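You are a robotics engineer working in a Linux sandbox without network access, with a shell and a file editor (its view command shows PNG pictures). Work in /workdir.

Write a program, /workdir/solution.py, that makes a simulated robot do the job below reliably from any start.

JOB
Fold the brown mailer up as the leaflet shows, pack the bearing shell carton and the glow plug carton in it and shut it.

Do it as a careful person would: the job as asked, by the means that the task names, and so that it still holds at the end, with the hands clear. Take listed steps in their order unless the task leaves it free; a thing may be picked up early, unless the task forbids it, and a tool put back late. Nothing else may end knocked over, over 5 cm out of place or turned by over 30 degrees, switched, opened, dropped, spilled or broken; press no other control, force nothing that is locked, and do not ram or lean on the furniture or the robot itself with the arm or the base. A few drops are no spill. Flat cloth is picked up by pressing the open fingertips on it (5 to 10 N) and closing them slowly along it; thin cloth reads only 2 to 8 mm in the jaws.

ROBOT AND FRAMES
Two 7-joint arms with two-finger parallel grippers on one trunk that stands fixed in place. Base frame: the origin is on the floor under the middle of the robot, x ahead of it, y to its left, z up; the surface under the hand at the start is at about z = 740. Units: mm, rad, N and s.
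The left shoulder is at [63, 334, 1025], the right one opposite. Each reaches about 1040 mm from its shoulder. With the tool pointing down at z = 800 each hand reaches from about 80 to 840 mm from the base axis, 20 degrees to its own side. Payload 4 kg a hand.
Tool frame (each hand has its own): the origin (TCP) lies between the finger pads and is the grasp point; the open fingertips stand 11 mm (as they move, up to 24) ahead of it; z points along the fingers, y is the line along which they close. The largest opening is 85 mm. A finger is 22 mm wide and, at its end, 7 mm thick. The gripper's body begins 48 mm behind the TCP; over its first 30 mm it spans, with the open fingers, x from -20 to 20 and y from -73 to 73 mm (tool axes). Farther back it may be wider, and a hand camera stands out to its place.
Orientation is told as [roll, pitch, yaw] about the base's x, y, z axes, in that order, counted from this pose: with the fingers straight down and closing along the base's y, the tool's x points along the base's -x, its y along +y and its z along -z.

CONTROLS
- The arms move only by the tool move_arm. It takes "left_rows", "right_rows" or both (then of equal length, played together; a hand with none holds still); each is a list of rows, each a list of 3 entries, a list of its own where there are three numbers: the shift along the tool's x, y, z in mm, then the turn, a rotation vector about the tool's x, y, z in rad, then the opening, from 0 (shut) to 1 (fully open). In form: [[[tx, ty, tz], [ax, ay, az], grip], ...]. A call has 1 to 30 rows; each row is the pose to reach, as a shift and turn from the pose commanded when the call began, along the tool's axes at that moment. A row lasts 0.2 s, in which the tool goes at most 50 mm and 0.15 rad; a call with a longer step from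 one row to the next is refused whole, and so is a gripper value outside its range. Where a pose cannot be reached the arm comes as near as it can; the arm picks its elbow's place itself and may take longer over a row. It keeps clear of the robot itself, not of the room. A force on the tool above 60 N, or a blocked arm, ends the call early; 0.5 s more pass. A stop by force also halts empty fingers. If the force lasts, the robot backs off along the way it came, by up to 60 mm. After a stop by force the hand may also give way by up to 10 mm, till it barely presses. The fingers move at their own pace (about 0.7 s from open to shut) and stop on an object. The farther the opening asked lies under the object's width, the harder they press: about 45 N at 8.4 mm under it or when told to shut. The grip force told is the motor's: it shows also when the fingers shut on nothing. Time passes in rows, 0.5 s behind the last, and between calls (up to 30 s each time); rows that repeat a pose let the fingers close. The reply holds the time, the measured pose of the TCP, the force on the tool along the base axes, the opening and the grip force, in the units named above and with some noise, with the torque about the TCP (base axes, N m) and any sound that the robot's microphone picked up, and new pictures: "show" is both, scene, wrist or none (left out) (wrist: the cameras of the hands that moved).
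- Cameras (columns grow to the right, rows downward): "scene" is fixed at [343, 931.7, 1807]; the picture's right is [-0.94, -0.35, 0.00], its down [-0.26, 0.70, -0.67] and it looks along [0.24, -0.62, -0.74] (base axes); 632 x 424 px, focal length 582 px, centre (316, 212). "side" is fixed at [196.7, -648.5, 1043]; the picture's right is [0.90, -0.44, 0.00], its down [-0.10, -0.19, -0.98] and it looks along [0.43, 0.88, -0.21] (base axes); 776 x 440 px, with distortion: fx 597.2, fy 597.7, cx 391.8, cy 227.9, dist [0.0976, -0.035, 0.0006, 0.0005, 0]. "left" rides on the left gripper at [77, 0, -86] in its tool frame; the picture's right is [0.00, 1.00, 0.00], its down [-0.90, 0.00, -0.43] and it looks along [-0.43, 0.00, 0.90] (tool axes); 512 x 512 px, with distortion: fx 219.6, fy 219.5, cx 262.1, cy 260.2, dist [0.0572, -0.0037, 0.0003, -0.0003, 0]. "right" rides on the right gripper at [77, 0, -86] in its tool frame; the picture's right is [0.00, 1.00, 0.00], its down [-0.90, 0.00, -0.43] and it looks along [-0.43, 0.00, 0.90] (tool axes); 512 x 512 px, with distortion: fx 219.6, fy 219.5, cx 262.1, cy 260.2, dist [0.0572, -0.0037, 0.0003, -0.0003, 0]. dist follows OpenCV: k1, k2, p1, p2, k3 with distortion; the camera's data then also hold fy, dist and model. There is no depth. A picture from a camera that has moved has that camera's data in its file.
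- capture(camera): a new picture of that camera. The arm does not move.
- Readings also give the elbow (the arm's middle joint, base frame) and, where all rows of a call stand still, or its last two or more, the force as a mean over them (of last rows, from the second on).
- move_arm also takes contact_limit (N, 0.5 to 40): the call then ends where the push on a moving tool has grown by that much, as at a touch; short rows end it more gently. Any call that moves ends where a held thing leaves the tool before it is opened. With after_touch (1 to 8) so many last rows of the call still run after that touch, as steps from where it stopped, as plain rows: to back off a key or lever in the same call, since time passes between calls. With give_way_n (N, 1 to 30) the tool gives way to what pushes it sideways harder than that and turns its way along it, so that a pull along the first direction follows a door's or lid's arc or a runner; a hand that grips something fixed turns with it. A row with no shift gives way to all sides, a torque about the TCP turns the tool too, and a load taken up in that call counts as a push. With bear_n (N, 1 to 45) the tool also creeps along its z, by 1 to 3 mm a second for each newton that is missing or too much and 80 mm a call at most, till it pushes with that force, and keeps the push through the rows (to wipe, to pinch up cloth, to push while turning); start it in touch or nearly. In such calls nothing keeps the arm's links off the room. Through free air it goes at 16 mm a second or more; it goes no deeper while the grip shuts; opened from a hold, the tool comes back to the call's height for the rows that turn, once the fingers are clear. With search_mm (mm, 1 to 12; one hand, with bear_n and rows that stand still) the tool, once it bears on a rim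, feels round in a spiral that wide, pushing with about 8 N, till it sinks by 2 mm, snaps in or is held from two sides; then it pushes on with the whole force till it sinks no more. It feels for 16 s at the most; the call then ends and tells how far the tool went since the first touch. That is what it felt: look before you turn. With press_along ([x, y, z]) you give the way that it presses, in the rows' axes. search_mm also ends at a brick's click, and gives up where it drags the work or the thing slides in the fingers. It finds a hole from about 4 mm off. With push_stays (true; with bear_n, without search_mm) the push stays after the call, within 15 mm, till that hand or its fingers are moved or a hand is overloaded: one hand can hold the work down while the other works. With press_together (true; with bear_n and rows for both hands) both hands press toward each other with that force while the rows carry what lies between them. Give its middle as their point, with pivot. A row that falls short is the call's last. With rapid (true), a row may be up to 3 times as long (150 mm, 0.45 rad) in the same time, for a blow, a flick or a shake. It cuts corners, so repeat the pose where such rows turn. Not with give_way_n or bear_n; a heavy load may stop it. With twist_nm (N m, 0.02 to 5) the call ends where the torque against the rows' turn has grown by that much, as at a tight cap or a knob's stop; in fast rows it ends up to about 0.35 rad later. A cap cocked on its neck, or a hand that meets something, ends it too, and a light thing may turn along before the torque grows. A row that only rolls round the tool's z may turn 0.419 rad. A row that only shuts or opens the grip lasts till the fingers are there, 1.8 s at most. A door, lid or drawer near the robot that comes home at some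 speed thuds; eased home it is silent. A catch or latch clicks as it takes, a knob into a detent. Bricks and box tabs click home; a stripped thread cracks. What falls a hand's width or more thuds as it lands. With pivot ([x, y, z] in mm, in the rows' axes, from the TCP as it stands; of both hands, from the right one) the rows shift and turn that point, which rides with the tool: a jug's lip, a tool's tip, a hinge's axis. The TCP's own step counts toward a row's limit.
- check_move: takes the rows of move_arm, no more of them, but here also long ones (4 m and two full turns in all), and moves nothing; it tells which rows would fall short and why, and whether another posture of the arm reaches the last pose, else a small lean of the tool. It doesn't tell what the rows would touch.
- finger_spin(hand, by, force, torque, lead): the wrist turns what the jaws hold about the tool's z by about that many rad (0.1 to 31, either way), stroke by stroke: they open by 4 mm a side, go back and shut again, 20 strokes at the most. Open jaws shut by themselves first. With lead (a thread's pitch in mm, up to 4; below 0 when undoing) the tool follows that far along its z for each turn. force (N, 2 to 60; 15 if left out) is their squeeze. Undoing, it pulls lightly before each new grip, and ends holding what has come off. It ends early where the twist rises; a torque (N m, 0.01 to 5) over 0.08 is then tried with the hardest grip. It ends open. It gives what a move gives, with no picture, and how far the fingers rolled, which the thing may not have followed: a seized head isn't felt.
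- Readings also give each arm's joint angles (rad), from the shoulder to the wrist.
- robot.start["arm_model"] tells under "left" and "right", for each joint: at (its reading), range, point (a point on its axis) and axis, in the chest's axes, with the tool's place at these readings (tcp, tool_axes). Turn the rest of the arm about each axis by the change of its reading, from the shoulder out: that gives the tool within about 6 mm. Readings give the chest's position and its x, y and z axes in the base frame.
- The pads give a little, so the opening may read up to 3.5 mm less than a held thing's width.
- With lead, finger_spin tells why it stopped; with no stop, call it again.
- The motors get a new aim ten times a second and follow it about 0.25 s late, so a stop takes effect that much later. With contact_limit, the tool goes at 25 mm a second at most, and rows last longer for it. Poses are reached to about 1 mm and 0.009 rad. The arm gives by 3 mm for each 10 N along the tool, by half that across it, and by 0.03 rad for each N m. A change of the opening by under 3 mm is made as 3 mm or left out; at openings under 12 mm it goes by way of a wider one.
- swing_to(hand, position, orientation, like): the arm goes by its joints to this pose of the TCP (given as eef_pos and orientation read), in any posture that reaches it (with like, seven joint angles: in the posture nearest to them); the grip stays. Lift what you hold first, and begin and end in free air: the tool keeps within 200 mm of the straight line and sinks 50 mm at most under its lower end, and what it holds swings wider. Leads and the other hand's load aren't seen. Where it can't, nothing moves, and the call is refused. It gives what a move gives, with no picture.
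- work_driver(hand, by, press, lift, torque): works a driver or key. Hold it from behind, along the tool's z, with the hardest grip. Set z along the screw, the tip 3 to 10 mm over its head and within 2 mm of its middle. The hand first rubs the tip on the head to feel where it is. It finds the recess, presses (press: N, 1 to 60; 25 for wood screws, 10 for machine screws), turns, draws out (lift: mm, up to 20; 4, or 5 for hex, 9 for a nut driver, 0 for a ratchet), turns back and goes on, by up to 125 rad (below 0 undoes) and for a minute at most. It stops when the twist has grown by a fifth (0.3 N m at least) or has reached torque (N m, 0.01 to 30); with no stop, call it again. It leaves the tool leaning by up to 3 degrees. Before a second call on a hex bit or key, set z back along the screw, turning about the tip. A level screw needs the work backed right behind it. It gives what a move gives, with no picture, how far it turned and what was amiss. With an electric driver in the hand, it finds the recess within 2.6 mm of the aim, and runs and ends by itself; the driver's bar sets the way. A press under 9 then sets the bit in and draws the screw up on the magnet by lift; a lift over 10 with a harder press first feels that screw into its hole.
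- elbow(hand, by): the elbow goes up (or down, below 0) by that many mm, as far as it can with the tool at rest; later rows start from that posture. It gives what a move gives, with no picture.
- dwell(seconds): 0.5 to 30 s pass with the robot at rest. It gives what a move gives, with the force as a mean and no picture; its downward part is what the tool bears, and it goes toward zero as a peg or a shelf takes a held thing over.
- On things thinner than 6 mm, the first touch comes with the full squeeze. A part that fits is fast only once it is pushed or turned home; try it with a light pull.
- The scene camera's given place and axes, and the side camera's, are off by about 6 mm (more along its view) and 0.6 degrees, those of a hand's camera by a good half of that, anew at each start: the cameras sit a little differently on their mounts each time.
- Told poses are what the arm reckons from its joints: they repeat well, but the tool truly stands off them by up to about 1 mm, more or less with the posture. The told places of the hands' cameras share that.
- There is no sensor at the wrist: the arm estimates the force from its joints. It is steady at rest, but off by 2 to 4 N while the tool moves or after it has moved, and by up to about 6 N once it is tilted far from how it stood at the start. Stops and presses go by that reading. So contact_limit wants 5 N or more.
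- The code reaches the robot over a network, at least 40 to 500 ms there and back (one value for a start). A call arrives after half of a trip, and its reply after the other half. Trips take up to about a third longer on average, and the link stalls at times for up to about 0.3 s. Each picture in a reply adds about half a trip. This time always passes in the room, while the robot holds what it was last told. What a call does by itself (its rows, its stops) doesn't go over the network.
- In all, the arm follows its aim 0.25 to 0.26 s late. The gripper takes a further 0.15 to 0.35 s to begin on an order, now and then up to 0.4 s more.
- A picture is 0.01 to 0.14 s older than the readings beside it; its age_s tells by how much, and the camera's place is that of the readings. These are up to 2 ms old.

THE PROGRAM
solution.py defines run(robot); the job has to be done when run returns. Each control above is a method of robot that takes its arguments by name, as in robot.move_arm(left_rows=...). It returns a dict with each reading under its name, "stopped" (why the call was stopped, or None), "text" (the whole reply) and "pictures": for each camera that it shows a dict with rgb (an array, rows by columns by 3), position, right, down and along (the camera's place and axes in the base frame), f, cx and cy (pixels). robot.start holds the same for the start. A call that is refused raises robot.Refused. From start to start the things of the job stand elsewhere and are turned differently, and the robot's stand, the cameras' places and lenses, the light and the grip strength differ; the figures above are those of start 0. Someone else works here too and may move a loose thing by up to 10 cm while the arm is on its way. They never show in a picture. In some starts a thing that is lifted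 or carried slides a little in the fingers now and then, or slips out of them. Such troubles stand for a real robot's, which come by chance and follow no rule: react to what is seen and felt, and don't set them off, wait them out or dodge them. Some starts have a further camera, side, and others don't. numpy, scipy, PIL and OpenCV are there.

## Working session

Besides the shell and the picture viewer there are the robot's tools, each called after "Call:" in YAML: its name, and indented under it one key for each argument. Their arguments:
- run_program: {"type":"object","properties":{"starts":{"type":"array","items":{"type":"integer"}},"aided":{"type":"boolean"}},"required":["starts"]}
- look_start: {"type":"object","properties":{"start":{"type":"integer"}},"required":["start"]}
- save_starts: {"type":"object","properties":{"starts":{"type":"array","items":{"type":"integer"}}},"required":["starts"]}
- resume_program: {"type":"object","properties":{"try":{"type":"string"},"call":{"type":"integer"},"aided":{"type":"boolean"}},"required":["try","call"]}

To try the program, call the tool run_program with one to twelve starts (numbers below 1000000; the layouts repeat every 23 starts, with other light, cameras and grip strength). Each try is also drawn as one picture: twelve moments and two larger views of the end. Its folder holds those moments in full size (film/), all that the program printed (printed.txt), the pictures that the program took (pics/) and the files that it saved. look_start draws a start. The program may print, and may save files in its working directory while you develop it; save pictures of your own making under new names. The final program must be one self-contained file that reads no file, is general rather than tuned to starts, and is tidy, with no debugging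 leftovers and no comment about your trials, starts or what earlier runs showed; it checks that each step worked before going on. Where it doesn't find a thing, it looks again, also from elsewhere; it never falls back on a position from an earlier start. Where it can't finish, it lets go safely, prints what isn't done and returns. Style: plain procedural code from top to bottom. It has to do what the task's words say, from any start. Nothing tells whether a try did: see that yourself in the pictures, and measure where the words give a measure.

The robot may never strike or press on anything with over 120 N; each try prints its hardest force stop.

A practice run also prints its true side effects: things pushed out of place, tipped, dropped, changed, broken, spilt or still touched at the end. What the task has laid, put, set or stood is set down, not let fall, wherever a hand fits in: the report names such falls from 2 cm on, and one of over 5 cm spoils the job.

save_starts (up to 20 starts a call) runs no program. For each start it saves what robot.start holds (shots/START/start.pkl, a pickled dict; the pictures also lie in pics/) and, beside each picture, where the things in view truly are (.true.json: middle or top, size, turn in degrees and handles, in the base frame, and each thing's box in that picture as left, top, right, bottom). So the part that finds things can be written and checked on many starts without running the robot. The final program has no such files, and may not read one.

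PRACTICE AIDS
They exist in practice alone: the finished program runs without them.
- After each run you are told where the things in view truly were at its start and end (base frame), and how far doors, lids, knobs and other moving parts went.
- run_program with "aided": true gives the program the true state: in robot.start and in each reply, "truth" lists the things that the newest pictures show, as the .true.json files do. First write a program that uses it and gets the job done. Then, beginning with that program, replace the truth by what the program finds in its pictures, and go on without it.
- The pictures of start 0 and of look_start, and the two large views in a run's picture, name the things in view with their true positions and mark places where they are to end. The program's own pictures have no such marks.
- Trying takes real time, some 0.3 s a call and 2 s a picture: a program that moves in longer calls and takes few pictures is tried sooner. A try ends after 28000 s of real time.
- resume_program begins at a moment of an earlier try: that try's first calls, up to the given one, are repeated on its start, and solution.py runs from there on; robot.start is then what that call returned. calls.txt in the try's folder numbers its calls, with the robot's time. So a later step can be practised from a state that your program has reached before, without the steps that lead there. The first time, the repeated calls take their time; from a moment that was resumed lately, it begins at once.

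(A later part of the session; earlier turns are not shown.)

```bash
cd /workdir && cat src/b_mailer.py src/c_vision.py src/d_looks.py
```

```text
# ---------------------------------------------------------------- the mailer
# Its own frame: X toward the lid, Y to the left, z up from the table. Outlines are those of the flat blank.

def both_halves(half):
    return [(x, -y) for x, y in half[::-1]] + half


def panel_table():
    """name: (parent, a point on its crease, the crease's axis, outline); parents come first."""
    panels = {'base': (None, (0, 0), EX, both_halves([(64, 103), (-64, 103)])),
              'front': ('base', (-64, 0), EY, both_halves([(-64, 99.5), (-131.5, 99.5), (-131.5, 10), (-124, 7), (-121, 1)])),
              'back': ('base', (64, 0), -EY, both_halves([(132, 99.5), (64, 99.5)])),
              'lid': ('back', (132, 0), -EY, both_halves([(255, 91.5), (132, 91.5)])),
              'flap': ('lid', (255, 0), -EY, both_halves([(314.5, 62), (312.5, 73), (304.5, 84), (291, 87), (255, 87)]))}
    for s in (1, -1):
        ear = [(67, 99.5), (128, 99.5), (126, 134), (113.5, 158), (71, 158), (67, 154)]
        for name, parent, y, outline in (
                ('front ear', 'front', 99.5, [(-x, y) for x, y in ear]),
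                ('back ear', 'back', 99.5, ear),
                ('outer', 'base', 103, [(-64, 103), (64, 103), (64, 171), (-64, 171)]),
                ('top', ('outer', s), 171, [(-60, 171), (60, 171), (60, 178), (-60, 178)]),
                ('inner', ('top', s), 178, [(-60, 178), (60, 178), (57, 243), (-57, 243)]),
                ('wing', 'lid', 91.5, [(135, 91.5), (247, 91.5), (228, 149), (187.5, 149), (167, 138), (151, 125),
                                       (141, 113), (136, 100)])):
            panels[name, s] = (parent, (0, s * y), s * EX, [(x, s * y) for x, y in outline])
    return panels


PANELS = panel_table()
HINGES = list(PANELS)[1:]
CORNERS = np.array([[*corner, 1.5] for panel in PANELS.values() for corner in panel[3]])
CORNER_PANEL = np.array([number for number, panel in enumerate(PANELS.values()) for _ in panel[3]])
PANEL_MIDDLE = np.array([CORNERS[CORNER_PANEL == number].mean(0) for number in range(len(PANELS))])
MAP_ORIGIN = (150, 260)
TABLE_COLOUR = (-0.10, 0.14)         # log of red to green and of green to blue


def fold(angles):
    """For each panel the rotation and shift that take the flat blank to the folded one."""
    placed = {None: (np.eye(3), np.zeros(3))}
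    for name, (parent, point, axis, _) in PANELS.items():
        R, t = placed[parent]
        bent, point = turn(axis, angles.get(name, 0.0)), np.array([*point, 1.5])
        placed[name] = (R @ bent, R @ (point - bent @ point) + t)
    return placed


def to_base(point):
    return state['mailer'][0] + state['mailer'][1] @ np.asarray(point, float)


def along(direction):
    return state['mailer'][1] @ np.asarray(direction, float)


def to_mailer(point):
    return state['mailer'][1].T @ (point - state['mailer'][0])


def slope(degrees):
    """The direction that rises so steeply toward the lid's side."""
    return np.array([cosd(degrees), 0, sind(degrees)])


def tips(point, fingers, camera, grip=0.0, at=(0, 0)):
    """The pose that puts a spot of the fingertips' plane on a point given in the mailer's frame."""
    R = state['mailer'][1] @ axes(fingers, camera)
    return to_base(point) - R @ [at[0], at[1], reach_of_tips(grip)], R, grip


def finger(point, fingers, camera, toward, gap, skin=0.0):
    """The same for the inner edge of one fingertip, the one toward a direction; skin is counted outward from it."""
    sign = np.sign(axes(fingers, camera)[:, 1] @ toward)
    return tips(point, fingers, camera, gap / 85, (0, sign * (gap / 2 + skin)))


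def tipped(pose, s, degrees, Y=160):
    """The pose once the mailer is tipped up on side s, about a line that far out on the other side."""
    Q, foot = turn(along(EX), s * degrees), to_base([0, -s * Y, 0])
    return (foot + Q @ (pose[0] - foot), Q @ pose[1], *pose[2:])


# Size and place in the mailer (along Y) of what is packed.
CARTONS = {'bearing shell carton': dict(size=(105, 52, 20), Y=-28),
           'glow plug carton': dict(size=(100, 24, 22), Y=45)}


# ---------------------------------------------------------------- pictures

def colour_logs(rgb):
    logs = np.log(rgb + 4)
    return logs[..., 0] - logs[..., 1], logs[..., 1] - logs[..., 2]


def white_balance(picture):
    """Gains that take a camera's colour cast out, judged by the green of the table."""
    colours = np.stack(colour_logs(cv2.blur(picture['rgb'].astype(np.float32), (5, 5))[:300:2, ::2]), -1).reshape(-1, 2)
    table = np.array(TABLE_COLOUR)
    for radius in (0.11, 0.08, 0.06, 0.05, 0.04):
        near = np.linalg.norm(colours - table, axis=1) < radius
        table = np.median(colours[near], 0) if near.any() else table
    red, blue = TABLE_COLOUR - table
    return np.exp([red, 0, -blue]).astype(np.float32)


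def ramp(value, zero, one):
    return np.clip((value - zero) / (one - zero), 0, 1)


def prepare(picture, hand):
    """A picture with maps of what is card, table and carton in it."""
    if hand + ' gains' not in state:
        state[hand + ' gains'] = white_balance(picture)
    rgb = cv2.GaussianBlur(picture['rgb'].astype(np.float32), (0, 0), 0.9) * state[hand + ' gains']
    red, yellow = colour_logs(rgb)
    lit = ramp(rgb.max(2), 18, 40)
    card = ramp(red + yellow, 0.27, 0.4) * ramp(red, 0.02, 0.1) * ramp(yellow, 0.85, 0.7) * ramp(red - yellow, 0.2, 0.05) * lit
    table = ramp(red, -0.02, -0.06) * ramp(yellow, -0.02, 0.05) * lit
    return dict(picture, hand=hand, card=card, table=table, likely=card - table - 0.3 * (1 - card) * lit,
                signals=np.dstack([card, rgb @ np.float32([2, -1, -1]), rgb.mean(2) + 10]),
                blue=ramp(yellow, -0.12, -0.3) * lit, yellow=ramp(yellow, 0.62, 0.9) * ramp(red, 0.5, 0.4) * lit)


def camera_of(picture, mount=None):
    """Place and axes (rows) of the camera, corrected for how it sits on its mount."""
    mount = state[picture['hand'] + ' mount'] if mount is None else mount
    R = np.array([picture['right'], picture['down'], picture['along']])
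    return picture['position'] + mount[:3] @ R, Rotation.from_rotvec(np.radians(mount[3:])).as_matrix() @ R


def project(picture, points, mount=None):
    """Pixels of points in the base frame; what is behind the camera or far aside lands outside of the picture."""
    position, R = camera_of(picture, mount)
    local = (points - position) @ R.T
    x, y = (np.clip(local[..., k] / np.maximum(local[..., 2], 1), -2, 2) for k in (0, 1))
    k1, k2, p1, p2, k3 = picture.get('dist', np.zeros(5))
    r = x * x + y * y
    radial = 1 + r * (k1 + r * (k2 + r * k3))
    return np.stack([picture['cx'] + picture['f'] * (x * radial + 2 * p1 * x * y + p2 * (r + 2 * x * x)),
                     picture['cy'] + picture.get('fy', picture['f']) * (y * radial + 2 * p2 * x * y + p1 * (r + 2 * y * y))], -1)


def sample(image, pixels):
    """The image's values at pixels, given as rows of points; zero outside of it."""
    return cv2.remap(image, pixels.astype(np.float32), None, cv2.INTER_LINEAR)


# ---------------------------------------------------------------- seeing the mailer

def blank_map():
    """For each millimetre of the flat blank, the number of its panel, counted from 1."""
    numbers = np.zeros((520, 480), np.uint8)
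    for number, panel in enumerate(PANELS.values(), 1):
        cv2.fillPoly(numbers, [np.int32((np.array(panel[3]) + MAP_ORIGIN) * 2)], number, shift=1)
    return numbers


def panel_at(flat):
    column, row = (np.clip(flat[..., k] + MAP_ORIGIN[k] + 0.5, 0, BLANK.shape[1 - k] - 1).astype(int) for k in (0, 1))
    return BLANK[row, column]


def edge_table():
    """Short pieces of all cut edges and creases: panel numbers, flat middles and flat spans."""
    parents, pieces = [False] + [panel[0] for panel in PANELS.values()], []
    for number, (name, panel) in enumerate(PANELS.items()):
        outline = np.array(panel[3], float)
        for a, b in zip(outline, np.roll(outline, -1, 0)):
            n = round(np.linalg.norm(b - a) / 9)
            across = 1.5 * unit(b - a)[::-1] * [1, -1]
            for middle in (a + (b - a) * (k + 0.5) / n for k in range(n)):
                if name not in (parents[panel_at(middle + across)], parents[panel_at(middle - across)]):
                    pieces.append((number, [*middle, 1.5], [*(b - a) / n, 0]))
    return [np.array(column) for column in zip(*pieces)]


BLANK = blank_map()
EDGE_PANEL, EDGE_MIDDLE, EDGE_SPAN = edge_table()


def placed_panels(frame, angles):
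    """Rotations and shifts that take the panels of the flat blank to their places in the base frame."""
    R, t = map(np.array, zip(*list(fold(angles).values())[1:]))
    return frame[1] @ R, t @ frame[1].T + frame[0]


def on_panels(panels, numbers, flat):
    return np.einsum('nij,nj->ni', panels[0][numbers], flat) + panels[1][numbers]


def first_hit(panels, origin, targets):
    """For rays from origin through targets, the first panel met and how far it is (1 is at the target)."""
    start, ways = np.einsum('pji,pj->pi', panels[0], origin - panels[1]), (targets - origin) @ panels[0]
    far = (1.5 - start[:, None, 2]) / (ways[..., 2] + 1e-9)
    hit = panel_at(start[:, None, :2] + far[..., None] * ways[..., :2]) == np.arange(1, len(start) + 1)[:, None]
    far = np.where(hit & (far > 0), far, np.inf)
    return far.argmin(0), far.min(0)


def visible_edges(picture, panels):
    """The edge pieces that the picture should show, with normals that point to their far side."""
    origin = camera_of(picture)[0]
    middle = on_panels(panels, EDGE_PANEL, EDGE_MIDDLE)
    span, face = np.einsum('nij,nj->ni', panels[0][EDGE_PANEL], EDGE_SPAN), panels[0][EDGE_PANEL, :, 2]
    distance = np.linalg.norm(middle - origin, axis=1)
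    across = np.cross(span, middle - origin)
    across /= np.linalg.norm(across, axis=1, keepdims=True)
    aside = across * (1.5 + 1.5 * distance[:, None] / picture['f'])
    panel, far = (part.reshape(3, -1) for part in first_hit(panels, origin, np.vstack([middle, middle + aside, middle - aside])))
    far = np.minimum(far * distance, 5000) - distance
    way = np.where(far[1] > far[2], 1, -1)[:, None]
    facing = np.abs((face * (middle - origin)).sum(1)) / distance
    outline = far[1:].max(0) > 3000
    step = outline | (np.abs(far[1] - far[2]) * facing > 12)
    bent = np.abs((panels[0][panel[1], :, 2] * panels[0][panel[2], :, 2]).sum(1)) < 0.9
    flat = EDGE_MIDDLE + 1.5 * UP * way * step[:, None] * np.sign((face * across).sum(1, keepdims=True))
    middle = on_panels(panels, EDGE_PANEL, flat)
    pixels, ends, beside = project(picture, np.array([middle, middle + span, middle + way * across]))
    length = np.linalg.norm(ends - pixels, axis=1) + 1e-6
    normal = (ends - pixels)[:, ::-1] * [1, -1] / length[:, None]
    normal *= np.sign(((beside - pixels) * normal).sum(1, keepdims=True))
    shown = ((far[0] > -5) & (far[1:].min(0) < 3000) & (step | bent)
             & (pixels.min(1) > 6) & (pixels.max(1) < len(picture['rgb']) - 6))
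    return dict(panel=EDGE_PANEL[shown], flat=flat[shown], pixels=pixels[shown], normal=normal[shown],
                length=np.minimum(length[shown], 12), outline=outline[shown])


def edge_strength(picture, edges, offsets):
    """How strongly the picture shows each edge piece at these offsets along its normal; about 1 is a clear edge."""
    def signals(shift):
        pixels = edges['pixels'][:, None] + edges['normal'][:, None] * (offsets[:, None] + shift)
        lengthwise = (edges['normal'][:, ::-1] * [1, -1] * edges['length'][:, None] / 3)[:, None]
        return np.moveaxis(sum(sample(picture['signals'], pixels + k * lengthwise) for k in (-1, 0, 1)) / 3, -1, 0)

    inner, near, far, outer = signals(-3), signals(-1.2), signals(1.2), signals(3)
    bright = np.maximum(near[2], far[2]) + 1
    return np.where(edges['outline'][:, None], inner[0] * (1 - 0.7 * outer[0]) * (near[1] - far[1]) / bright / 0.25,
                    np.maximum(inner[0], outer[0]) * np.abs(near[2] - far[2]) / bright / 0.2)


def silhouette(picture, panels):
    mask = np.zeros(picture['card'].shape, np.uint8)
    corners = project(picture, on_panels(panels, CORNER_PANEL, CORNERS))
    for number in range(len(PANELS)):
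        cv2.fillPoly(mask, [np.int32(corners[CORNER_PANEL == number] * 8)], 1, shift=3)
    return mask


def agreement(picture, frame, angles):
    """How well a folded blank explains the picture: edges that are there, and card where it should be."""
    panels = placed_panels(frame, angles)
    edges = visible_edges(picture, panels)
    covered = float(picture['likely'][silhouette(picture, panels) > 0].sum())
    if not len(edges['pixels']):
        return covered / 8
    strength = np.clip(edge_strength(picture, edges, np.array([-1.0, 0, 1])).max(1), 0, 1)
    return covered / 8 + (strength - 0.35) @ edges['length']


def match_edges(picture, panels, reach):
    """The visible edge pieces, each with the pixel where the picture shows it and a weight."""
    edges = visible_edges(picture, panels)
    if not len(edges['pixels']):
        return dict(edges, found=edges['pixels'], weight=edges['length'], strength=edges['length'])
    offsets = np.linspace(-reach, reach, 6 * reach + 1)
    strength = edge_strength(picture, edges, offsets)
    best = (strength * (1 - 0.3 * (offsets / reach) ** 2)).argmax(1)
    peak = np.clip(strength[np.arange(len(best)), best], 0, 1)
    return dict(edges, found=edges['pixels'] + edges['normal'] * offsets[best, None], strength=peak,
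                weight=ramp(peak, 0.3, 0.8) * np.sqrt(edges['length'] / 5) * np.where(edges['outline'], 1, 0.6))


def edge_misses(picture, edges, panels, mount=None):
    pixels = project(picture, on_panels(panels, edges['panel'], edges['flat']), mount)
    return ((pixels - edges['found']) * edges['normal']).sum(1) * edges['weight']


def soft(misses):
    """Residuals whose squares grow only slowly for outliers."""
    return np.sign(misses) * np.sqrt(np.log1p(misses ** 2))


def moved(frame, x, y, yaw):
    return frame[0] + [x, y, 0], turn(UP, yaw) @ frame[1]


def refine(picture, frame, angles, loose):
    """Fit the place, and each hinge within about the degrees that loose allows it, to the edges."""
    def model(v):
        return moved(frame, *v[:3]), {**angles, **{name: angles[name] + by for name, by in zip(loose, v[3:])}}

    v, leeway = np.zeros(3 + len(loose)), np.array([15, 15, 8, *loose.values()])
    for reach in (7, 4, 2):
        edges = match_edges(picture, placed_panels(*model(v)), reach)
        v = least_squares(lambda v: np.hstack([soft(edge_misses(picture, edges, placed_panels(*model(v))) * 3 / reach),
                                               2 * v / leeway]), v, max_nfev=6).x
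    return model(v)


def support(picture, frame, angles):
    """The share of the outline that is seen where it should be, and the share of the inside that is bare table."""
    panels = placed_panels(frame, angles)
    edges, inside = match_edges(picture, panels, 2), cv2.erode(silhouette(picture, panels), np.ones((5, 5))) > 0
    length = edges['length'] * edges['outline']
    return (edges['strength'] > 0.5) @ length / (length.sum() + 30), picture['table'][inside].sum() / (inside.sum() + 1)


def rough_places(pictures, angles, frames, count):
    """Of many frames, the few distinct ones that lay the most card on card."""
    panels = placed_panels((np.zeros(3), np.eye(3)), angles)
    spots = on_panels(panels, EDGE_PANEL[::5], 0.88 * EDGE_MIDDLE[::5] + 0.12 * PANEL_MIDDLE[EDGE_PANEL[::5]])
    points = np.array([spots @ R.T + p for p, R in frames])
    rating = sum(sample(cv2.blur(picture['likely'], (7, 7)), project(picture, points)).sum(1) for picture in pictures)
    best = []
    for _ in range(count):
        best.append(frames[rating.argmax()])
        rating[np.linalg.norm(points - points[rating.argmax()], axis=2).mean(1) < 25] = -np.inf
    return best


def frames_round(frame, mm, mm_step, degrees, degree_step):
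    shifts = np.arange(-mm, mm + 1, mm_step)
    turns = [turn(UP, yaw) @ frame[1] for yaw in np.arange(-degrees, degrees + 1, degree_step)]
    return [(frame[0] + [x, y, 0], R) for x in shifts for y in shifts for R in turns]


def scan_hinges(picture, frame, angles, names):
    """Try each of these hinges through its range and keep a new angle where the picture clearly speaks for it."""
    angles = dict(angles)
    for name in names:
        tries = np.r_[angles[name], np.arange(-28, 125, 4)]
        rating = np.array([agreement(picture, frame, {**angles, name: angle}) for angle in tries])
        angles[name] = tries[(rating - 0.25 * np.abs(tries - angles[name])).argmax()]
    return angles


def calibrate(pictures):
    """From several views of the flat blank: its place, and how each camera sits on its mount."""
    frame, angles, v = state['mailer'], state['angles'], np.zeros(15)
    leeway = np.array([50, 50, 20] + [3, 3, 8, 0.35, 0.35, 0.35] * 2)

    def mount(v, hand):
        return v[3:9] if hand == 'left' else v[9:]

    def misses(v):
        panels = placed_panels(moved(frame, *v[:3]), angles)
        return np.hstack([soft(edge_misses(picture, edges, panels, mount(v, picture['hand'])) * 4 / reach)
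                          for picture, edges in zip(pictures, found)] + [2 * v / leeway])

    for reach in (12, 8, 4, 2, 2):
        found = [match_edges(picture, placed_panels(state['mailer'], angles), reach) for picture in pictures]
        v = least_squares(misses, v, x_scale=leeway, max_nfev=12).x
        state.update({hand + ' mount': mount(v, hand) for hand in SIDE}, mailer=moved(frame, *v[:3]))


# ---------------------------------------------------------------- looking

def view(target, fingers, camera, distance):
    """An open hand that has the target in the middle of what its camera sees past the fingers."""
    R = axes(fingers, camera)
    return target - R @ [35, 0, distance], R, 1.0


def side_view(s, way=0):
    """A view of the mailer from side s; further ways look from other places."""
    ahead, aside, distance = ((0.1, 0.8, 340), (0.3, 0.35, 380), (-0.1, 0.3, 440))[way]
    return view(to_base([10, 0, 70]), along([ahead, -s * aside, -1]), along(s * EY), distance)


def free_side():
    return -state['holder'] if state['holder'] else 1 if to_base([-400, 0, 0])[1] < 0 else -1


def look_at_mailer(s=0):
    """Measure the mailer's place and folds, from other places as well if the first view leaves doubt."""
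    s = s or free_side()
    for way in range(3):
        take_posture(HAND[s], [side_view(s, way)])
        found = see_mailer(HAND[s], search=True)
        go_to_rest(HAND[s])
        if found:
            return
    raise Trouble('the mailer cannot be made out')


def check_place(hand):
    """A last look from where the hand is: small shifts are taken up, a large one ends the attempt."""
    if not see_mailer(hand, search=False):
        raise Trouble('the mailer has been moved')
```

```bash
cd /workdir && cat src/e_folds.py src/f_pack.py
```

```text
# ---------------------------------------------------------------- holding the mailer

def place_for(s):
    """Where the hand of side s reaches its half best: turned and shifted a little away from it."""
    return np.array([state['ahead'], -s * 25, state['table']]), turn(UP, -s * 14)


def flat_place():
    """Where the left hand can lead the lid over from the flat."""
    return np.array([state['ahead'], 10, state['table']]), turn(UP, np.interp(state['ahead'], [430, 510], [-12, 6]))


def carried(pose, place):
    """The pose of a hand on the mailer once the mailer has been brought to that place."""
    Q = place[1] @ state['mailer'][1].T
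    return place[0] + Q @ (pose[0] - state['mailer'][0]), Q @ pose[1]


def front_grasp(s, angle):
    """Fingers of the hand of side s shut on the front wall, which stands at that angle."""
    wall, depth = slope(180 - angle), 38 if state['packed'] else 30
    return tips(np.array([-64, s * 45, 1.5]) + depth * wall, -(cosd(10) * wall + sind(10) * s * EY), s * EY)


def leaning(pose, degrees):
    """The pose of the holding hand once it has bent the front wall in by that much more."""
    Q, crease = turn(along(EY), degrees), to_base([-64, 0, 1.5])
    return crease + Q @ (pose[0] - crease), Q @ pose[1]


def check_pinch(hand, what):
    if not 1.2 < gap_of(hand) < 8:
        raise Trouble('%s is not between the fingers' % what)


def take_front_wall(s, place):
    hand, angle = HAND[s], state['angles']['front']
    grasp, there = front_grasp(s, angle), carried(front_grasp(s, 88), place)
    above = (*drawn_back(grasp, 65)[:2], 0.5)
    take_posture(hand, [shifted(above, 150 * UP), above, grasp, there, (there[0], there[1] @ turn(EY, 11)),
                        (there[0], turn(place[1] @ EY, -18) @ there[1])])
    move_freely(hand, [shifted(above, 30 * UP)])
    check_place(hand)
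    grasp = front_grasp(s, angle)
    move_freely(hand, [drawn_back(grasp, 50)], 0.5)
    move_freely(hand, [grasp], 0.5, step=10, contact_limit=10)
    set_grip(hand, 0)
    check_pinch(hand, 'the front wall')
    state['holder'], state['hold'] = s, leaning(grasp, 88 - angle)
    state['angles']['front'] = 88


def let_go(s):
    """Open a hand that pinches card and take it away."""
    hand = HAND[s]
    set_grip(hand, 0.4)
    if state['holder'] == s:
        state['holder'] = 0
    go_to_rest(hand, -70 * pose_of(hand)[1][:, 2], 130 * UP)


def hold_at(s, place):
    """Have the hand of side s hold the mailer by its front wall at that place."""
    if state['holder'] == -s:
        let_go(-s)
        look_at_mailer(s)
    fresh = not state['holder']
    if fresh:
        take_front_wall(s, place)
    for _ in range(3):
        there = carried(state['hold'], place)
        if not fresh and np.linalg.norm(there[0] - state['hold'][0]) < 12 and along(EX) @ place[1][:, 0] > cosd(5):
            return
        insist(HAND[s], there, step=10, swing=0.04)
        check_pinch(HAND[s], 'the front wall')
        state['mailer'], state['hold'], fresh = place, there, False
        look_at_mailer()


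def hold_to(pose):
    hand = HAND[state['holder']]
    insist(hand, pose, step=6, swing=0.03)
    check_pinch(hand, 'the front wall')


def insist(hand, pose, **how):
    """Go on to a pose even where card giving way between the fingers is taken for a lost load."""
    for _ in range(4):
        if not move(hand, [pose], loaded=True, **how) or 'left the tool' not in state['last']['stopped']:
            return


def press(hand, pose, newtons, drag=(0, 0, 0)):
    """Set the fingertips down and keep pressing; drag is a sideways preload on what they press."""
    move_freely(hand, [shifted(pose, 10 * UP)])
    if not move(hand, [shifted(pose, -8 * UP)], step=5, contact_limit=6):
        raise Trouble('there is nothing under the fingers')
    idle = force_on(hand)
    how = dict(bear_n=newtons + idle[2], push_stays=True, press_along=(pose[1].T @ -UP).tolist())
    play(hand, [pose_of(hand)] * 7, **how)
    for _ in range(3):
        miss = (along(drag) + force_on(hand) - idle) * [1, 1, 0]
        if np.linalg.norm(miss) < 2.5:
            break
        play(hand, [shifted(pose_of(hand), miss * k / 8) for k in (1, 2, 3, 4, 4)], **how)


# ---------------------------------------------------------------- walls and ears

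def on_base(s):
    return tips([36, s * 10, 3], [-sind(10), 0, -cosd(10)], EX, 1.0, (11, 0))


def before_front_wall(s, X, z, lean=0.0, aside=0.0):
    """Shut fingers with their flat side toward the lid; they may lean back, and aside to their own side."""
    return tips([X, s * 25, z], [sind(lean), -s * sind(aside), -cosd(lean)], -slope(lean), 0, (-11, 0))


def front_sweep(s, aside):
    """The fingers' way from behind the half-raised front wall to where it is bent far in."""
    poses = [before_front_wall(s, -100, 56, 0, aside / 2), before_front_wall(s, -80, 56, 0, aside)]
    for angle in (90, *np.linspace(100, 143, 6)):
        X, _, z = [-64, 0, 1.5] + np.interp(angle, [90, 100], [50, 45]) * slope(180 - angle) + 1.5 * slope(270 - angle)
        poses.append(before_front_wall(s, X, z, min(20, angle / 2 - 40), aside))
    return poses


def lift_front_edge(s, angle):
    """Push against the cut edge of the front wall, toward its crease, and take the edge up by friction."""
    hand, start = HAND[s], before_front_wall(s, -72 - 68 * cosd(angle), 0)
    move_freely(hand, [shifted(start, 10 * UP)])
    move(hand, [shifted(start, -8 * UP)], step=5, contact_limit=6)
    push = 20 - force_on(hand) @ along(EX)
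    if not move(hand, [shifted(pose_of(hand), along([16, 0, 0.5]))], step=3, contact_limit=7):
        raise Trouble('the front edge was not met')
    R = start[1]
    play(hand, [pose_of(hand)] * 4, bear_n=push, press_along=(R.T @ along(slope(-angle))).tolist())
    for low in np.arange(angle, 50, 10):
        p = pose_of(hand)[0] - 68 * along(slope(180 - low))
        arc = np.linspace(low, low + 10, 8 if low == angle else 4)[1:]
        play(hand, [(p + 68 * along(slope(180 - a)), R) for a in arc],
             bear_n=push, press_along=(R.T @ along(slope(-low - 10))).tolist())


def fold_front_wall():
    """One hand pins the base; the other lifts the wall and bends it so far that it springs back upright."""
    def pinning(s):
        return [shifted(on_base(s), [-50, 0, 110]), shifted(on_base(s), 40 * UP), on_base(s)]

    def lifting(s, aside):
        start = before_front_wall(s, -72 - 68 * cosd(angle), 0)
        return [shifted(start, 160 * UP), start, *front_sweep(s, aside)]

    def leeway(way):
        pin = best_posture(HAND[-way[0]], pinning(way[0]))
        return min(pin[0], best_posture(HAND[way[0]], lifting(*way), pin[2])[0])

    angle = max(0, state['angles']['front'])
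    s, aside = max(((-1, 0), (1, 0), (-1, 18), (1, 18)), key=leeway)
    hand, other = HAND[s], HAND[-s]
    take_posture(other, pinning(s))
    check_place(other)
    move_freely(other, pinning(s)[1:2])
    press(other, on_base(s), 40, -11 * EX)
    take_posture(hand, lifting(s, aside))
    check_place(hand)
    if angle < 55:
        lift_front_edge(s, angle)
    else:
        move_freely(hand, [before_front_wall(s, -125, 56)])
    sweep = front_sweep(s, aside)
    move_freely(hand, sweep, step=8)
    wait(6)
    move(hand, [*sweep[-2:2:-1], before_front_wall(s, -100, 50, 0, aside)], step=10)
    go_to_rest(hand, 150 * UP)
    go_to_rest(other, 25 * UP, [-20, 0, 100])


def wing_grasp(back, lid, bend=25.0, sink=0.0):
    """Left fingers shut on the left wing, with back wall and lid at these slopes and the wing bent in."""
    wing = cosd(bend) * EY + sind(bend) * slope(lid + 90)
    point = np.array([64, 92, 1.5 - sink]) + 68 * slope(back) + 62 * slope(lid) + 12 * wing
    return tips(point, -(sind(10) * slope(lid) + cosd(10) * wing), slope(lid))


def leading_over(back):
    return wing_grasp(back, np.interp(back, [0, 30, 90, 110], [0, 42, 105, 114]) + max(0, back - 140) * 0.3,
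                      np.interp(back, [45, 100], [25, 0]), np.interp(back, [100, 145], [0, 7]))


def fold_back_wall():
    """The right hand tips the blank up, the left takes the lid by its wing and leads the wall over."""
    hold_at(-1, flat_place())
    hold = leaning(state['hold'], -2)
    hold_to(tipped(hold, 1, 11))
    grasp = tipped(wing_grasp(0, 0), 1, 11, 125)
    beside = (*shifted(grasp, along([5, 60, 20]))[:2], 0.6)
    take_posture('left', [shifted(beside, along([-40, 0, 100])), beside, grasp,
                          *map(leading_over, np.linspace(30, 154, 9))])
    move_freely('left', [beside])
    move_freely('left', [grasp], 0.6, step=12)
    set_grip('left', 0)
    check_pinch('left', 'the wing')
    parts = np.linspace(0, 1, 16)[1:]
    play_hands({'right': [tipped(hold, 1, 11 * (1 - k)) for k in parts],
                'left': [tipped(wing_grasp(30 * k, 42 * k), 1, 11 * (1 - k), 125) for k in parts]}, loaded=True)
    slopes = np.linspace(30, 154, 31)[1:]
    play_hands({'right': [leaning(hold, np.interp(back, [90, 125], [0, -16])) for back in slopes],
                'left': [leading_over(back) for back in slopes]}, loaded=True)
    check_pinch('left', 'the wing')
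    wait(6)
    move('left', [wing_grasp(125, 112, 0), wing_grasp(100, 112, -12), wing_grasp(86, 112, -22)],
         loaded=True, step=8, swing=0.06)
    wait(3)
    move('left', [wing_grasp(86, 86, -4)], loaded=True, step=8, swing=0.06)
    hold_to(state['hold'])
    let_go(1)


def behind_ear(end, s, angle):
    """Shut fingers against the outside of an ear that is bent that far; end is 1 at the back and -1 at the front."""
    ear = np.array([-end * sind(angle), s * cosd(angle), 0])
    outward = np.array([end * cosd(angle), s * sind(angle), 0])
    fingers = -unit([np.interp(angle, [60, 140], [0, -0.36]) if end > 0 else 0.1, s * 0.62, 0.76])
    half = 1.5 + np.abs(outward @ axes(fingers, s * EY)) @ [11, 7, 0]
    return tips(np.array([end * 64, s * 99.5, 24]) + 46 * ear + half * outward, fingers, s * EY)


def fold_ear(end, s):
    """Sweep an ear well past its place and hold it there, so that it springs back to about square."""
    hand = HAND[s]
    hold_at(-s, place_for(s))
    start = shifted(behind_ear(end, s, 0), along([end * 38, 0, 0]))
    sweep = [behind_ear(end, s, angle) for angle in np.linspace(0, 152 if end > 0 else 146, 12)]
    take_posture(hand, [shifted(start, along([0, s * 100, 130])), start, *sweep])
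    move_freely(hand, [start])
    move_freely(hand, sweep, step=12)
    wait(5)
    move(hand, [behind_ear(end, s, angle) for angle in (125, 100, 80)], step=20)
    go_to_rest(hand, along([0, s * 30, 10]), along([0, s * 90, 120]))


def nudge_back_wall(s):
    """Push the back wall upright, so that its ears lie low enough for the side to roll over them."""
    hand = HAND[s]
    start, end = (tips([X, s * 88, 52], [-0.15, -s * 0.75, -0.65], s * EY) for X in (105, 72))
    take_posture(hand, [shifted(start, along([0, s * 110, 130])), start, end])
    move_freely(hand, [shifted(start, along([0, s * 80, 40])), start])
    move(hand, [end], step=6, contact_limit=8); say('nudged')
    move(hand, [start], step=6)
    go_to_rest(hand, along([0, s * 80, 40]), along([0, s * 30, 90]))


# ---------------------------------------------------------------- side walls

def on_side(s, Y, z, lean, gap, skin):
    return finger([-10, s * Y, z], [0, -s * sind(lean), -cosd(lean)], -EX, -s * EY, gap, skin)


def rolling_over(s, bend):
    """The inner finger on the inner wall, which is bent that far from upright; the other backs the outer wall."""
    r, top = np.interp(bend, [35, 70, 90, 125, 180], [48, 36, 36, 46, 43]), min(0.75 * bend, 70)
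    Y = 103 - 7 * sind(top) - r * sind(bend) + 1.5 * cosd(bend)
    z = 69.5 + 7 * cosd(top) + r * cosd(bend) + 1.5 * sind(bend)
    lean, skin = np.interp(bend, [70, 160], [30, 0]), np.interp(bend, [50, 70], [7, 0])
    gap = (104.5 + np.interp(bend, [55, 110, 160], [14, 3, 0.5]) - Y) / cosd(lean) - skin
    return on_side(s, Y, z, lean, np.interp(bend, [35, 55], [55, gap]), skin)


def astride_side(s, z):
    """Fingers on both faces of a side wall, slanted so that the palm can reach its top."""
    return tips([20 + min(0, z - 14) / 6, s * 99.5, z], [sind(28), 0, -cosd(28)], -EX, 0.15)


def fold_side(s):
    """Hook a finger under the tipped-up side, raise it, roll it over the ears and press the tabs home."""
    hand = HAND[s]
    hold_at(-s, place_for(s))
    if state['angles']['back'] < 82:
        nudge_back_wall(s); say('after nudge')
    hook = tipped(on_side(s, 225, -26, 55, 0, 7), s, 10)
    beside = shifted(hook, along([0, s * 45, 10]))
    rising = [on_side(s, 103 + 122 * cosd(a), 1.5 + 122 * sind(a), np.interp(a, [20, 90], [45, 30]),
                      np.interp(a, [30, 85], [0, 55]), 7) for a in np.linspace(24, 102, 27)]
    rolling = [rolling_over(s, bend) for bend in np.linspace(35, 176, 40)]
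    take_posture(hand, [shifted(beside, 150 * UP), beside, hook, *rising[::3], *rolling[::3], astride_side(s, 12)])
    hold_to(tipped(state['hold'], s, 10))
    move_freely(hand, [beside])
    move_freely(hand, [hook, rising[0]], step=11)
    hold_to(state['hold'])
    state['clicks'] = 0
    play(hand, rising + rolling[:13], loaded=True)
    play(hand, rolling[13:26], loaded=True)
    play(hand, rolling[26:], loaded=True); say('rolled')
    if gap_of(hand) > 16:
        move(hand, [shifted(rolling[-1], 8 * UP)], loaded=True, step=3); say('eased')
    insist(hand, astride_side(s, 26), step=5, swing=0.04)
    for _ in range(6):
        locked = state['clicks'] >= 2
        insist(hand, astride_side(s, -3), step=2.5)
        if not locked:
            set_grip(hand, 0)
            wait(1)
            set_grip(hand, 0.15)
        wait(2); say('loose %d' % state['clicks'])
        insist(hand, astride_side(s, 20), step=5)
        if locked:
            break
    set_grip(hand, 0.3)
    go_to_rest(hand, 75 * UP, along([0, s * 60, 110]))


# ---------------------------------------------------------------- the lid

def on_lid(lid, out):
    """The point that far out on the lid's centre line when the lid has that slope."""
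    return np.array([64, 0, 1.5]) + 68 * slope(state['angles']['back']) + out * slope(lid)


def lid_slope():
    return state['angles']['back'] + state['angles']['lid']


def flap_grasp(s, angle):
    flap = slope(lid_slope() + angle)
    return tips(on_lid(lid_slope(), 123) + 26 * flap + s * 60 * EY, -(cosd(25) * s * EY + sind(25) * flap), flap)


def crease_flap(s):
    """Take the tuck flap by its side edge and bend it in."""
    hand = HAND[s]
    hold_at(-s, place_for(s))
    bending = [flap_grasp(s, angle) for angle in np.linspace(state['angles']['flap'], 102, 8)]
    beside = (*drawn_back(bending[0], 70)[:2], 0.7)
    take_posture(hand, [shifted(beside, 80 * UP), beside, *bending])
    move_freely(hand, [beside])
    move_freely(hand, bending[:1], 0.7, step=15)
    set_grip(hand, 0)
    check_pinch(hand, 'the flap')
    move(hand, bending, loaded=True, step=10)
    wait(4)
    move(hand, [flap_grasp(s, 80), flap_grasp(s, 60)], loaded=True, step=10)
    let_go(s)


def on_wing(s, lid, angle):
    """The front finger on the outside of a wing that is bent that far; the other comes to lie behind the lid."""
    lid += np.interp(angle, [-20, 10, 50, 90], [0, 12, 10, 0])
    inward = slope(lid + 90)
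    out, off = 42 * sind(angle) - 1.5 * cosd(angle), 42 * cosd(angle) + 1.5 * sind(angle)
    skin = np.interp(angle, [80, 100], [7, 0])
    gap = np.interp(angle, [20, 80, 105, 140], [20, 50, out + 14, out + 1.5])
    point = on_lid(lid, 55) + s * (91.5 + off + 4.6 * np.interp(angle, [60, 100], [0, 1])) * EY + out * inward
    return finger(point, -(cosd(25) * s * EY + sind(25) * slope(lid)), slope(lid), inward, gap, skin)


def fold_wing(s):
    """Roll a wing over with the open fingers and pinch it toward the lid, so that it springs back to square."""
    hand = HAND[s]
    hold_at(-s, place_for(s))
    lid = lid_slope()
    start = shifted(on_wing(s, lid, -20), along([12, 0, 0]))
    rolling = [on_wing(s, lid, angle) for angle in np.linspace(-20, 160, 37)]
    take_posture(hand, [shifted(start, along([0, s * 70, 100])), shifted(start, along([0, s * 40, 0])), *rolling[::6]])
    move_freely(hand, [shifted(start, along([0, s * 40, 0])), start], step=20)
    move_freely(hand, rolling[:1], step=8)
    play(hand, rolling[1:], loaded=True)
    wait(6); say('held')
    move(hand, [on_wing(s, lid, angle) for angle in (140, 120, 105, 90)], loaded=True, step=10)
    go_to_rest(hand, along([0, s * 50, 25]), along([0, s * 30, 120]))


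def on_side_wall(s):
    """Two fingertips on the outer edge of a side wall, clear of the lid's way."""
    return tips([0, s * 104.5, 71], [0, -s * sind(20), -cosd(20)], s * EY, 1.0, (-4, 0))


def on_flap(s, lid, flap, gap=60.0):
    """The front finger on the outside of the tuck flap, the other over the lid."""
    point = on_lid(lid, 123) + 33 * slope(lid + flap) + 1.5 * slope(lid + flap - 90) - s * 10 * EY
    return finger(point, [sind(15), 0, -cosd(15)], s * EY, -EX, gap)


def shut_lid(s):
    """One hand holds the mailer down; the other leads the lid by its flap, tucks the flap in and presses."""
    hand, other = HAND[s], HAND[-s]
    if state['holder']:
        let_go(state['holder'])
        look_at_mailer(-s)
    pin = on_side_wall(-s)
    take_posture(other, [shifted(pin, along([0, -s * 40, 200])), shifted(pin, along([0, -s * 15, 40])), pin])
    move_freely(other, [shifted(pin, along([0, -s * 20, 70]))])
    check_place(other)
    press(other, on_side_wall(-s), 30)
    look_at_mailer(s)
    lid, bent = lid_slope(), state['angles']['flap']
    leading = [on_flap(s, a, np.interp(a, [lid, lid + 15, 135, 146, 152, 160], [bent, bent + 15, 85, 110, 110, 106]))
               for a in np.linspace(lid, 160, 36)]
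    home = finger([-72, -s * 10, 0], [sind(15), 0, -cosd(15)], s * EY, -EX, 80)
    take_posture(hand, [shifted(leading[0], 100 * UP), *leading[::7]])
    move_freely(hand, [shifted(leading[0], 20 * UP)])
    move_freely(hand, leading[:1], step=6)
    play(hand, leading[:30], loaded=True); say('lead')
    play(hand, leading[30:], loaded=True); say('lead')
    move(hand, [shifted(home, 80 * UP)], loaded=True, step=4)
    move(hand, [shifted(home, 46 * UP)], loaded=True, step=3, contact_limit=25); say('home')
    wait(4)
    move(hand, [shifted(pose_of(hand), 30 * UP)], step=10)
    go_to_rest(hand, 100 * UP)
    go_to_rest(other, 25 * UP, along([0, -s * 40, 100]))


# ---------------------------------------------------------------- the cartons

def carton_grasp(name, way):
    """Open fingers straight down across a carton; the camera stands over the end that points along way."""
    carton, width = state[name], CARTONS[name]['size'][1]
    lengthwise = turn(UP, carton['yaw']) @ EX
    R = axes(-UP, lengthwise * np.sign(lengthwise @ way))
    return np.array([*carton['centre'][:2], carton['foot'] + 5 + reach_of_tips(width / 85)]), R, (width + 28) / 85


def pick_up(hand, name, way_on):
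    """Take a carton with a light grip; way_on gives the poses that follow a grasp. Returns these."""
    width, ratings = CARTONS[name]['size'][1], []
    ways = [turn(UP, state[name]['yaw'] + half) @ EX for half in (0, 180)]
    for way in ways:
        grasp = carton_grasp(name, way)
        leeway = best_posture(hand, [shifted(grasp, 280 * UP), grasp, *way_on(grasp)])[0]
        ratings.append(min(0.25, leeway) - 0.05 * way[0])
    way = ways[np.argmax(ratings)]
    grasp = carton_grasp(name, way)
    take_posture(hand, [shifted(grasp, 280 * UP), grasp, *way_on(grasp)])
    move_freely(hand, [shifted(grasp, 70 * UP)])
    if not see_carton(hand, name) or np.linalg.norm(carton_grasp(name, way)[0] - grasp[0]) > 25:
        raise Trouble('the %s has been moved' % name)
    grasp = carton_grasp(name, way)
    move_freely(hand, [shifted(grasp, 30 * UP)])
    move_freely(hand, [grasp], step=10, contact_limit=8)
    set_grip(hand, (width - 4) / 85)
    check_load(hand, name)
    return [pose[:2] for pose in way_on(grasp)]


def check_load(hand, name):
    if abs(gap_of(hand) - CARTONS[name]['size'][1]) > 2.5:
        raise Trouble('the %s is not in the fingers' % name)


def set_down(hand, name, pose):
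    move(hand, [shifted(pose, -4 * UP)], step=8, contact_limit=6)
    set_grip(hand, (CARTONS[name]['size'][1] + 10) / 85)


def set_aside(name, spot):
    def way_on(grasp):
        end = np.array([*spot, grasp[0][2]]), grasp[1]
        return [shifted(grasp, 15 * UP), shifted(end, 15 * UP), end]

    hand = HAND[np.sign(spot[1])]
    keys = pick_up(hand, name, way_on)
    move_freely(hand, keys[:-1], step=25)
    check_load(hand, name)
    set_down(hand, name, keys[-1])
    state[name]['centre'] = np.array(spot, float)
    move(hand, [shifted(pose_of(hand), 150 * UP)], step=25)
    see_carton(hand, name)
    go_to_rest(hand, 110 * UP)


def pack(name):
    """Carry a carton low over the table, round the upright lid and in from the side."""
    def inside():
        return tips([3, CARTONS[name]['Y'], 8], -UP, -EX, CARTONS[name]['size'][1] / 85)[:2]

    def way_on(grasp):
        X, out, z = to_mailer(grasp[0]) + [0, 0, 15]
        out, high, R = s * max(s * out, 270), to_mailer(inside()[0])[2] + 80, inside()[1]
        return [shifted(grasp, 15 * UP), (to_base([X, out, z]), grasp[1]), (to_base([-15, out, z]), grasp[1]),
                (to_base([-15, s * 270, z]), R), (to_base([-15, s * 190, high]), R),
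                shifted(inside(), along([-15, 0, 80])), inside()]

    s = np.sign(to_mailer(np.array([*state[name]['centre'], state['table']]))[1])
    hand = HAND[s]
    keys = pick_up(hand, name, way_on)
    move_freely(hand, keys[:-1], step=25)
    check_load(hand, name)
    check_place(hand)
    move_freely(hand, [shifted(inside(), 75 * UP)], step=10)
    set_down(hand, name, inside())
    state['packed'] = True
    state[name].update(centre=inside()[0][:2], foot=state['table'] + 3, yaw=math.degrees(math.atan2(*along(EX)[1::-1])))
    move(hand, [shifted(pose_of(hand), 85 * UP)], step=25)
    move(hand, [shifted(pose_of(hand), along([-20, 0, 50]))])
    see_carton(hand, name)
    go_to_rest(hand, along([-20, 0, 130]))
```

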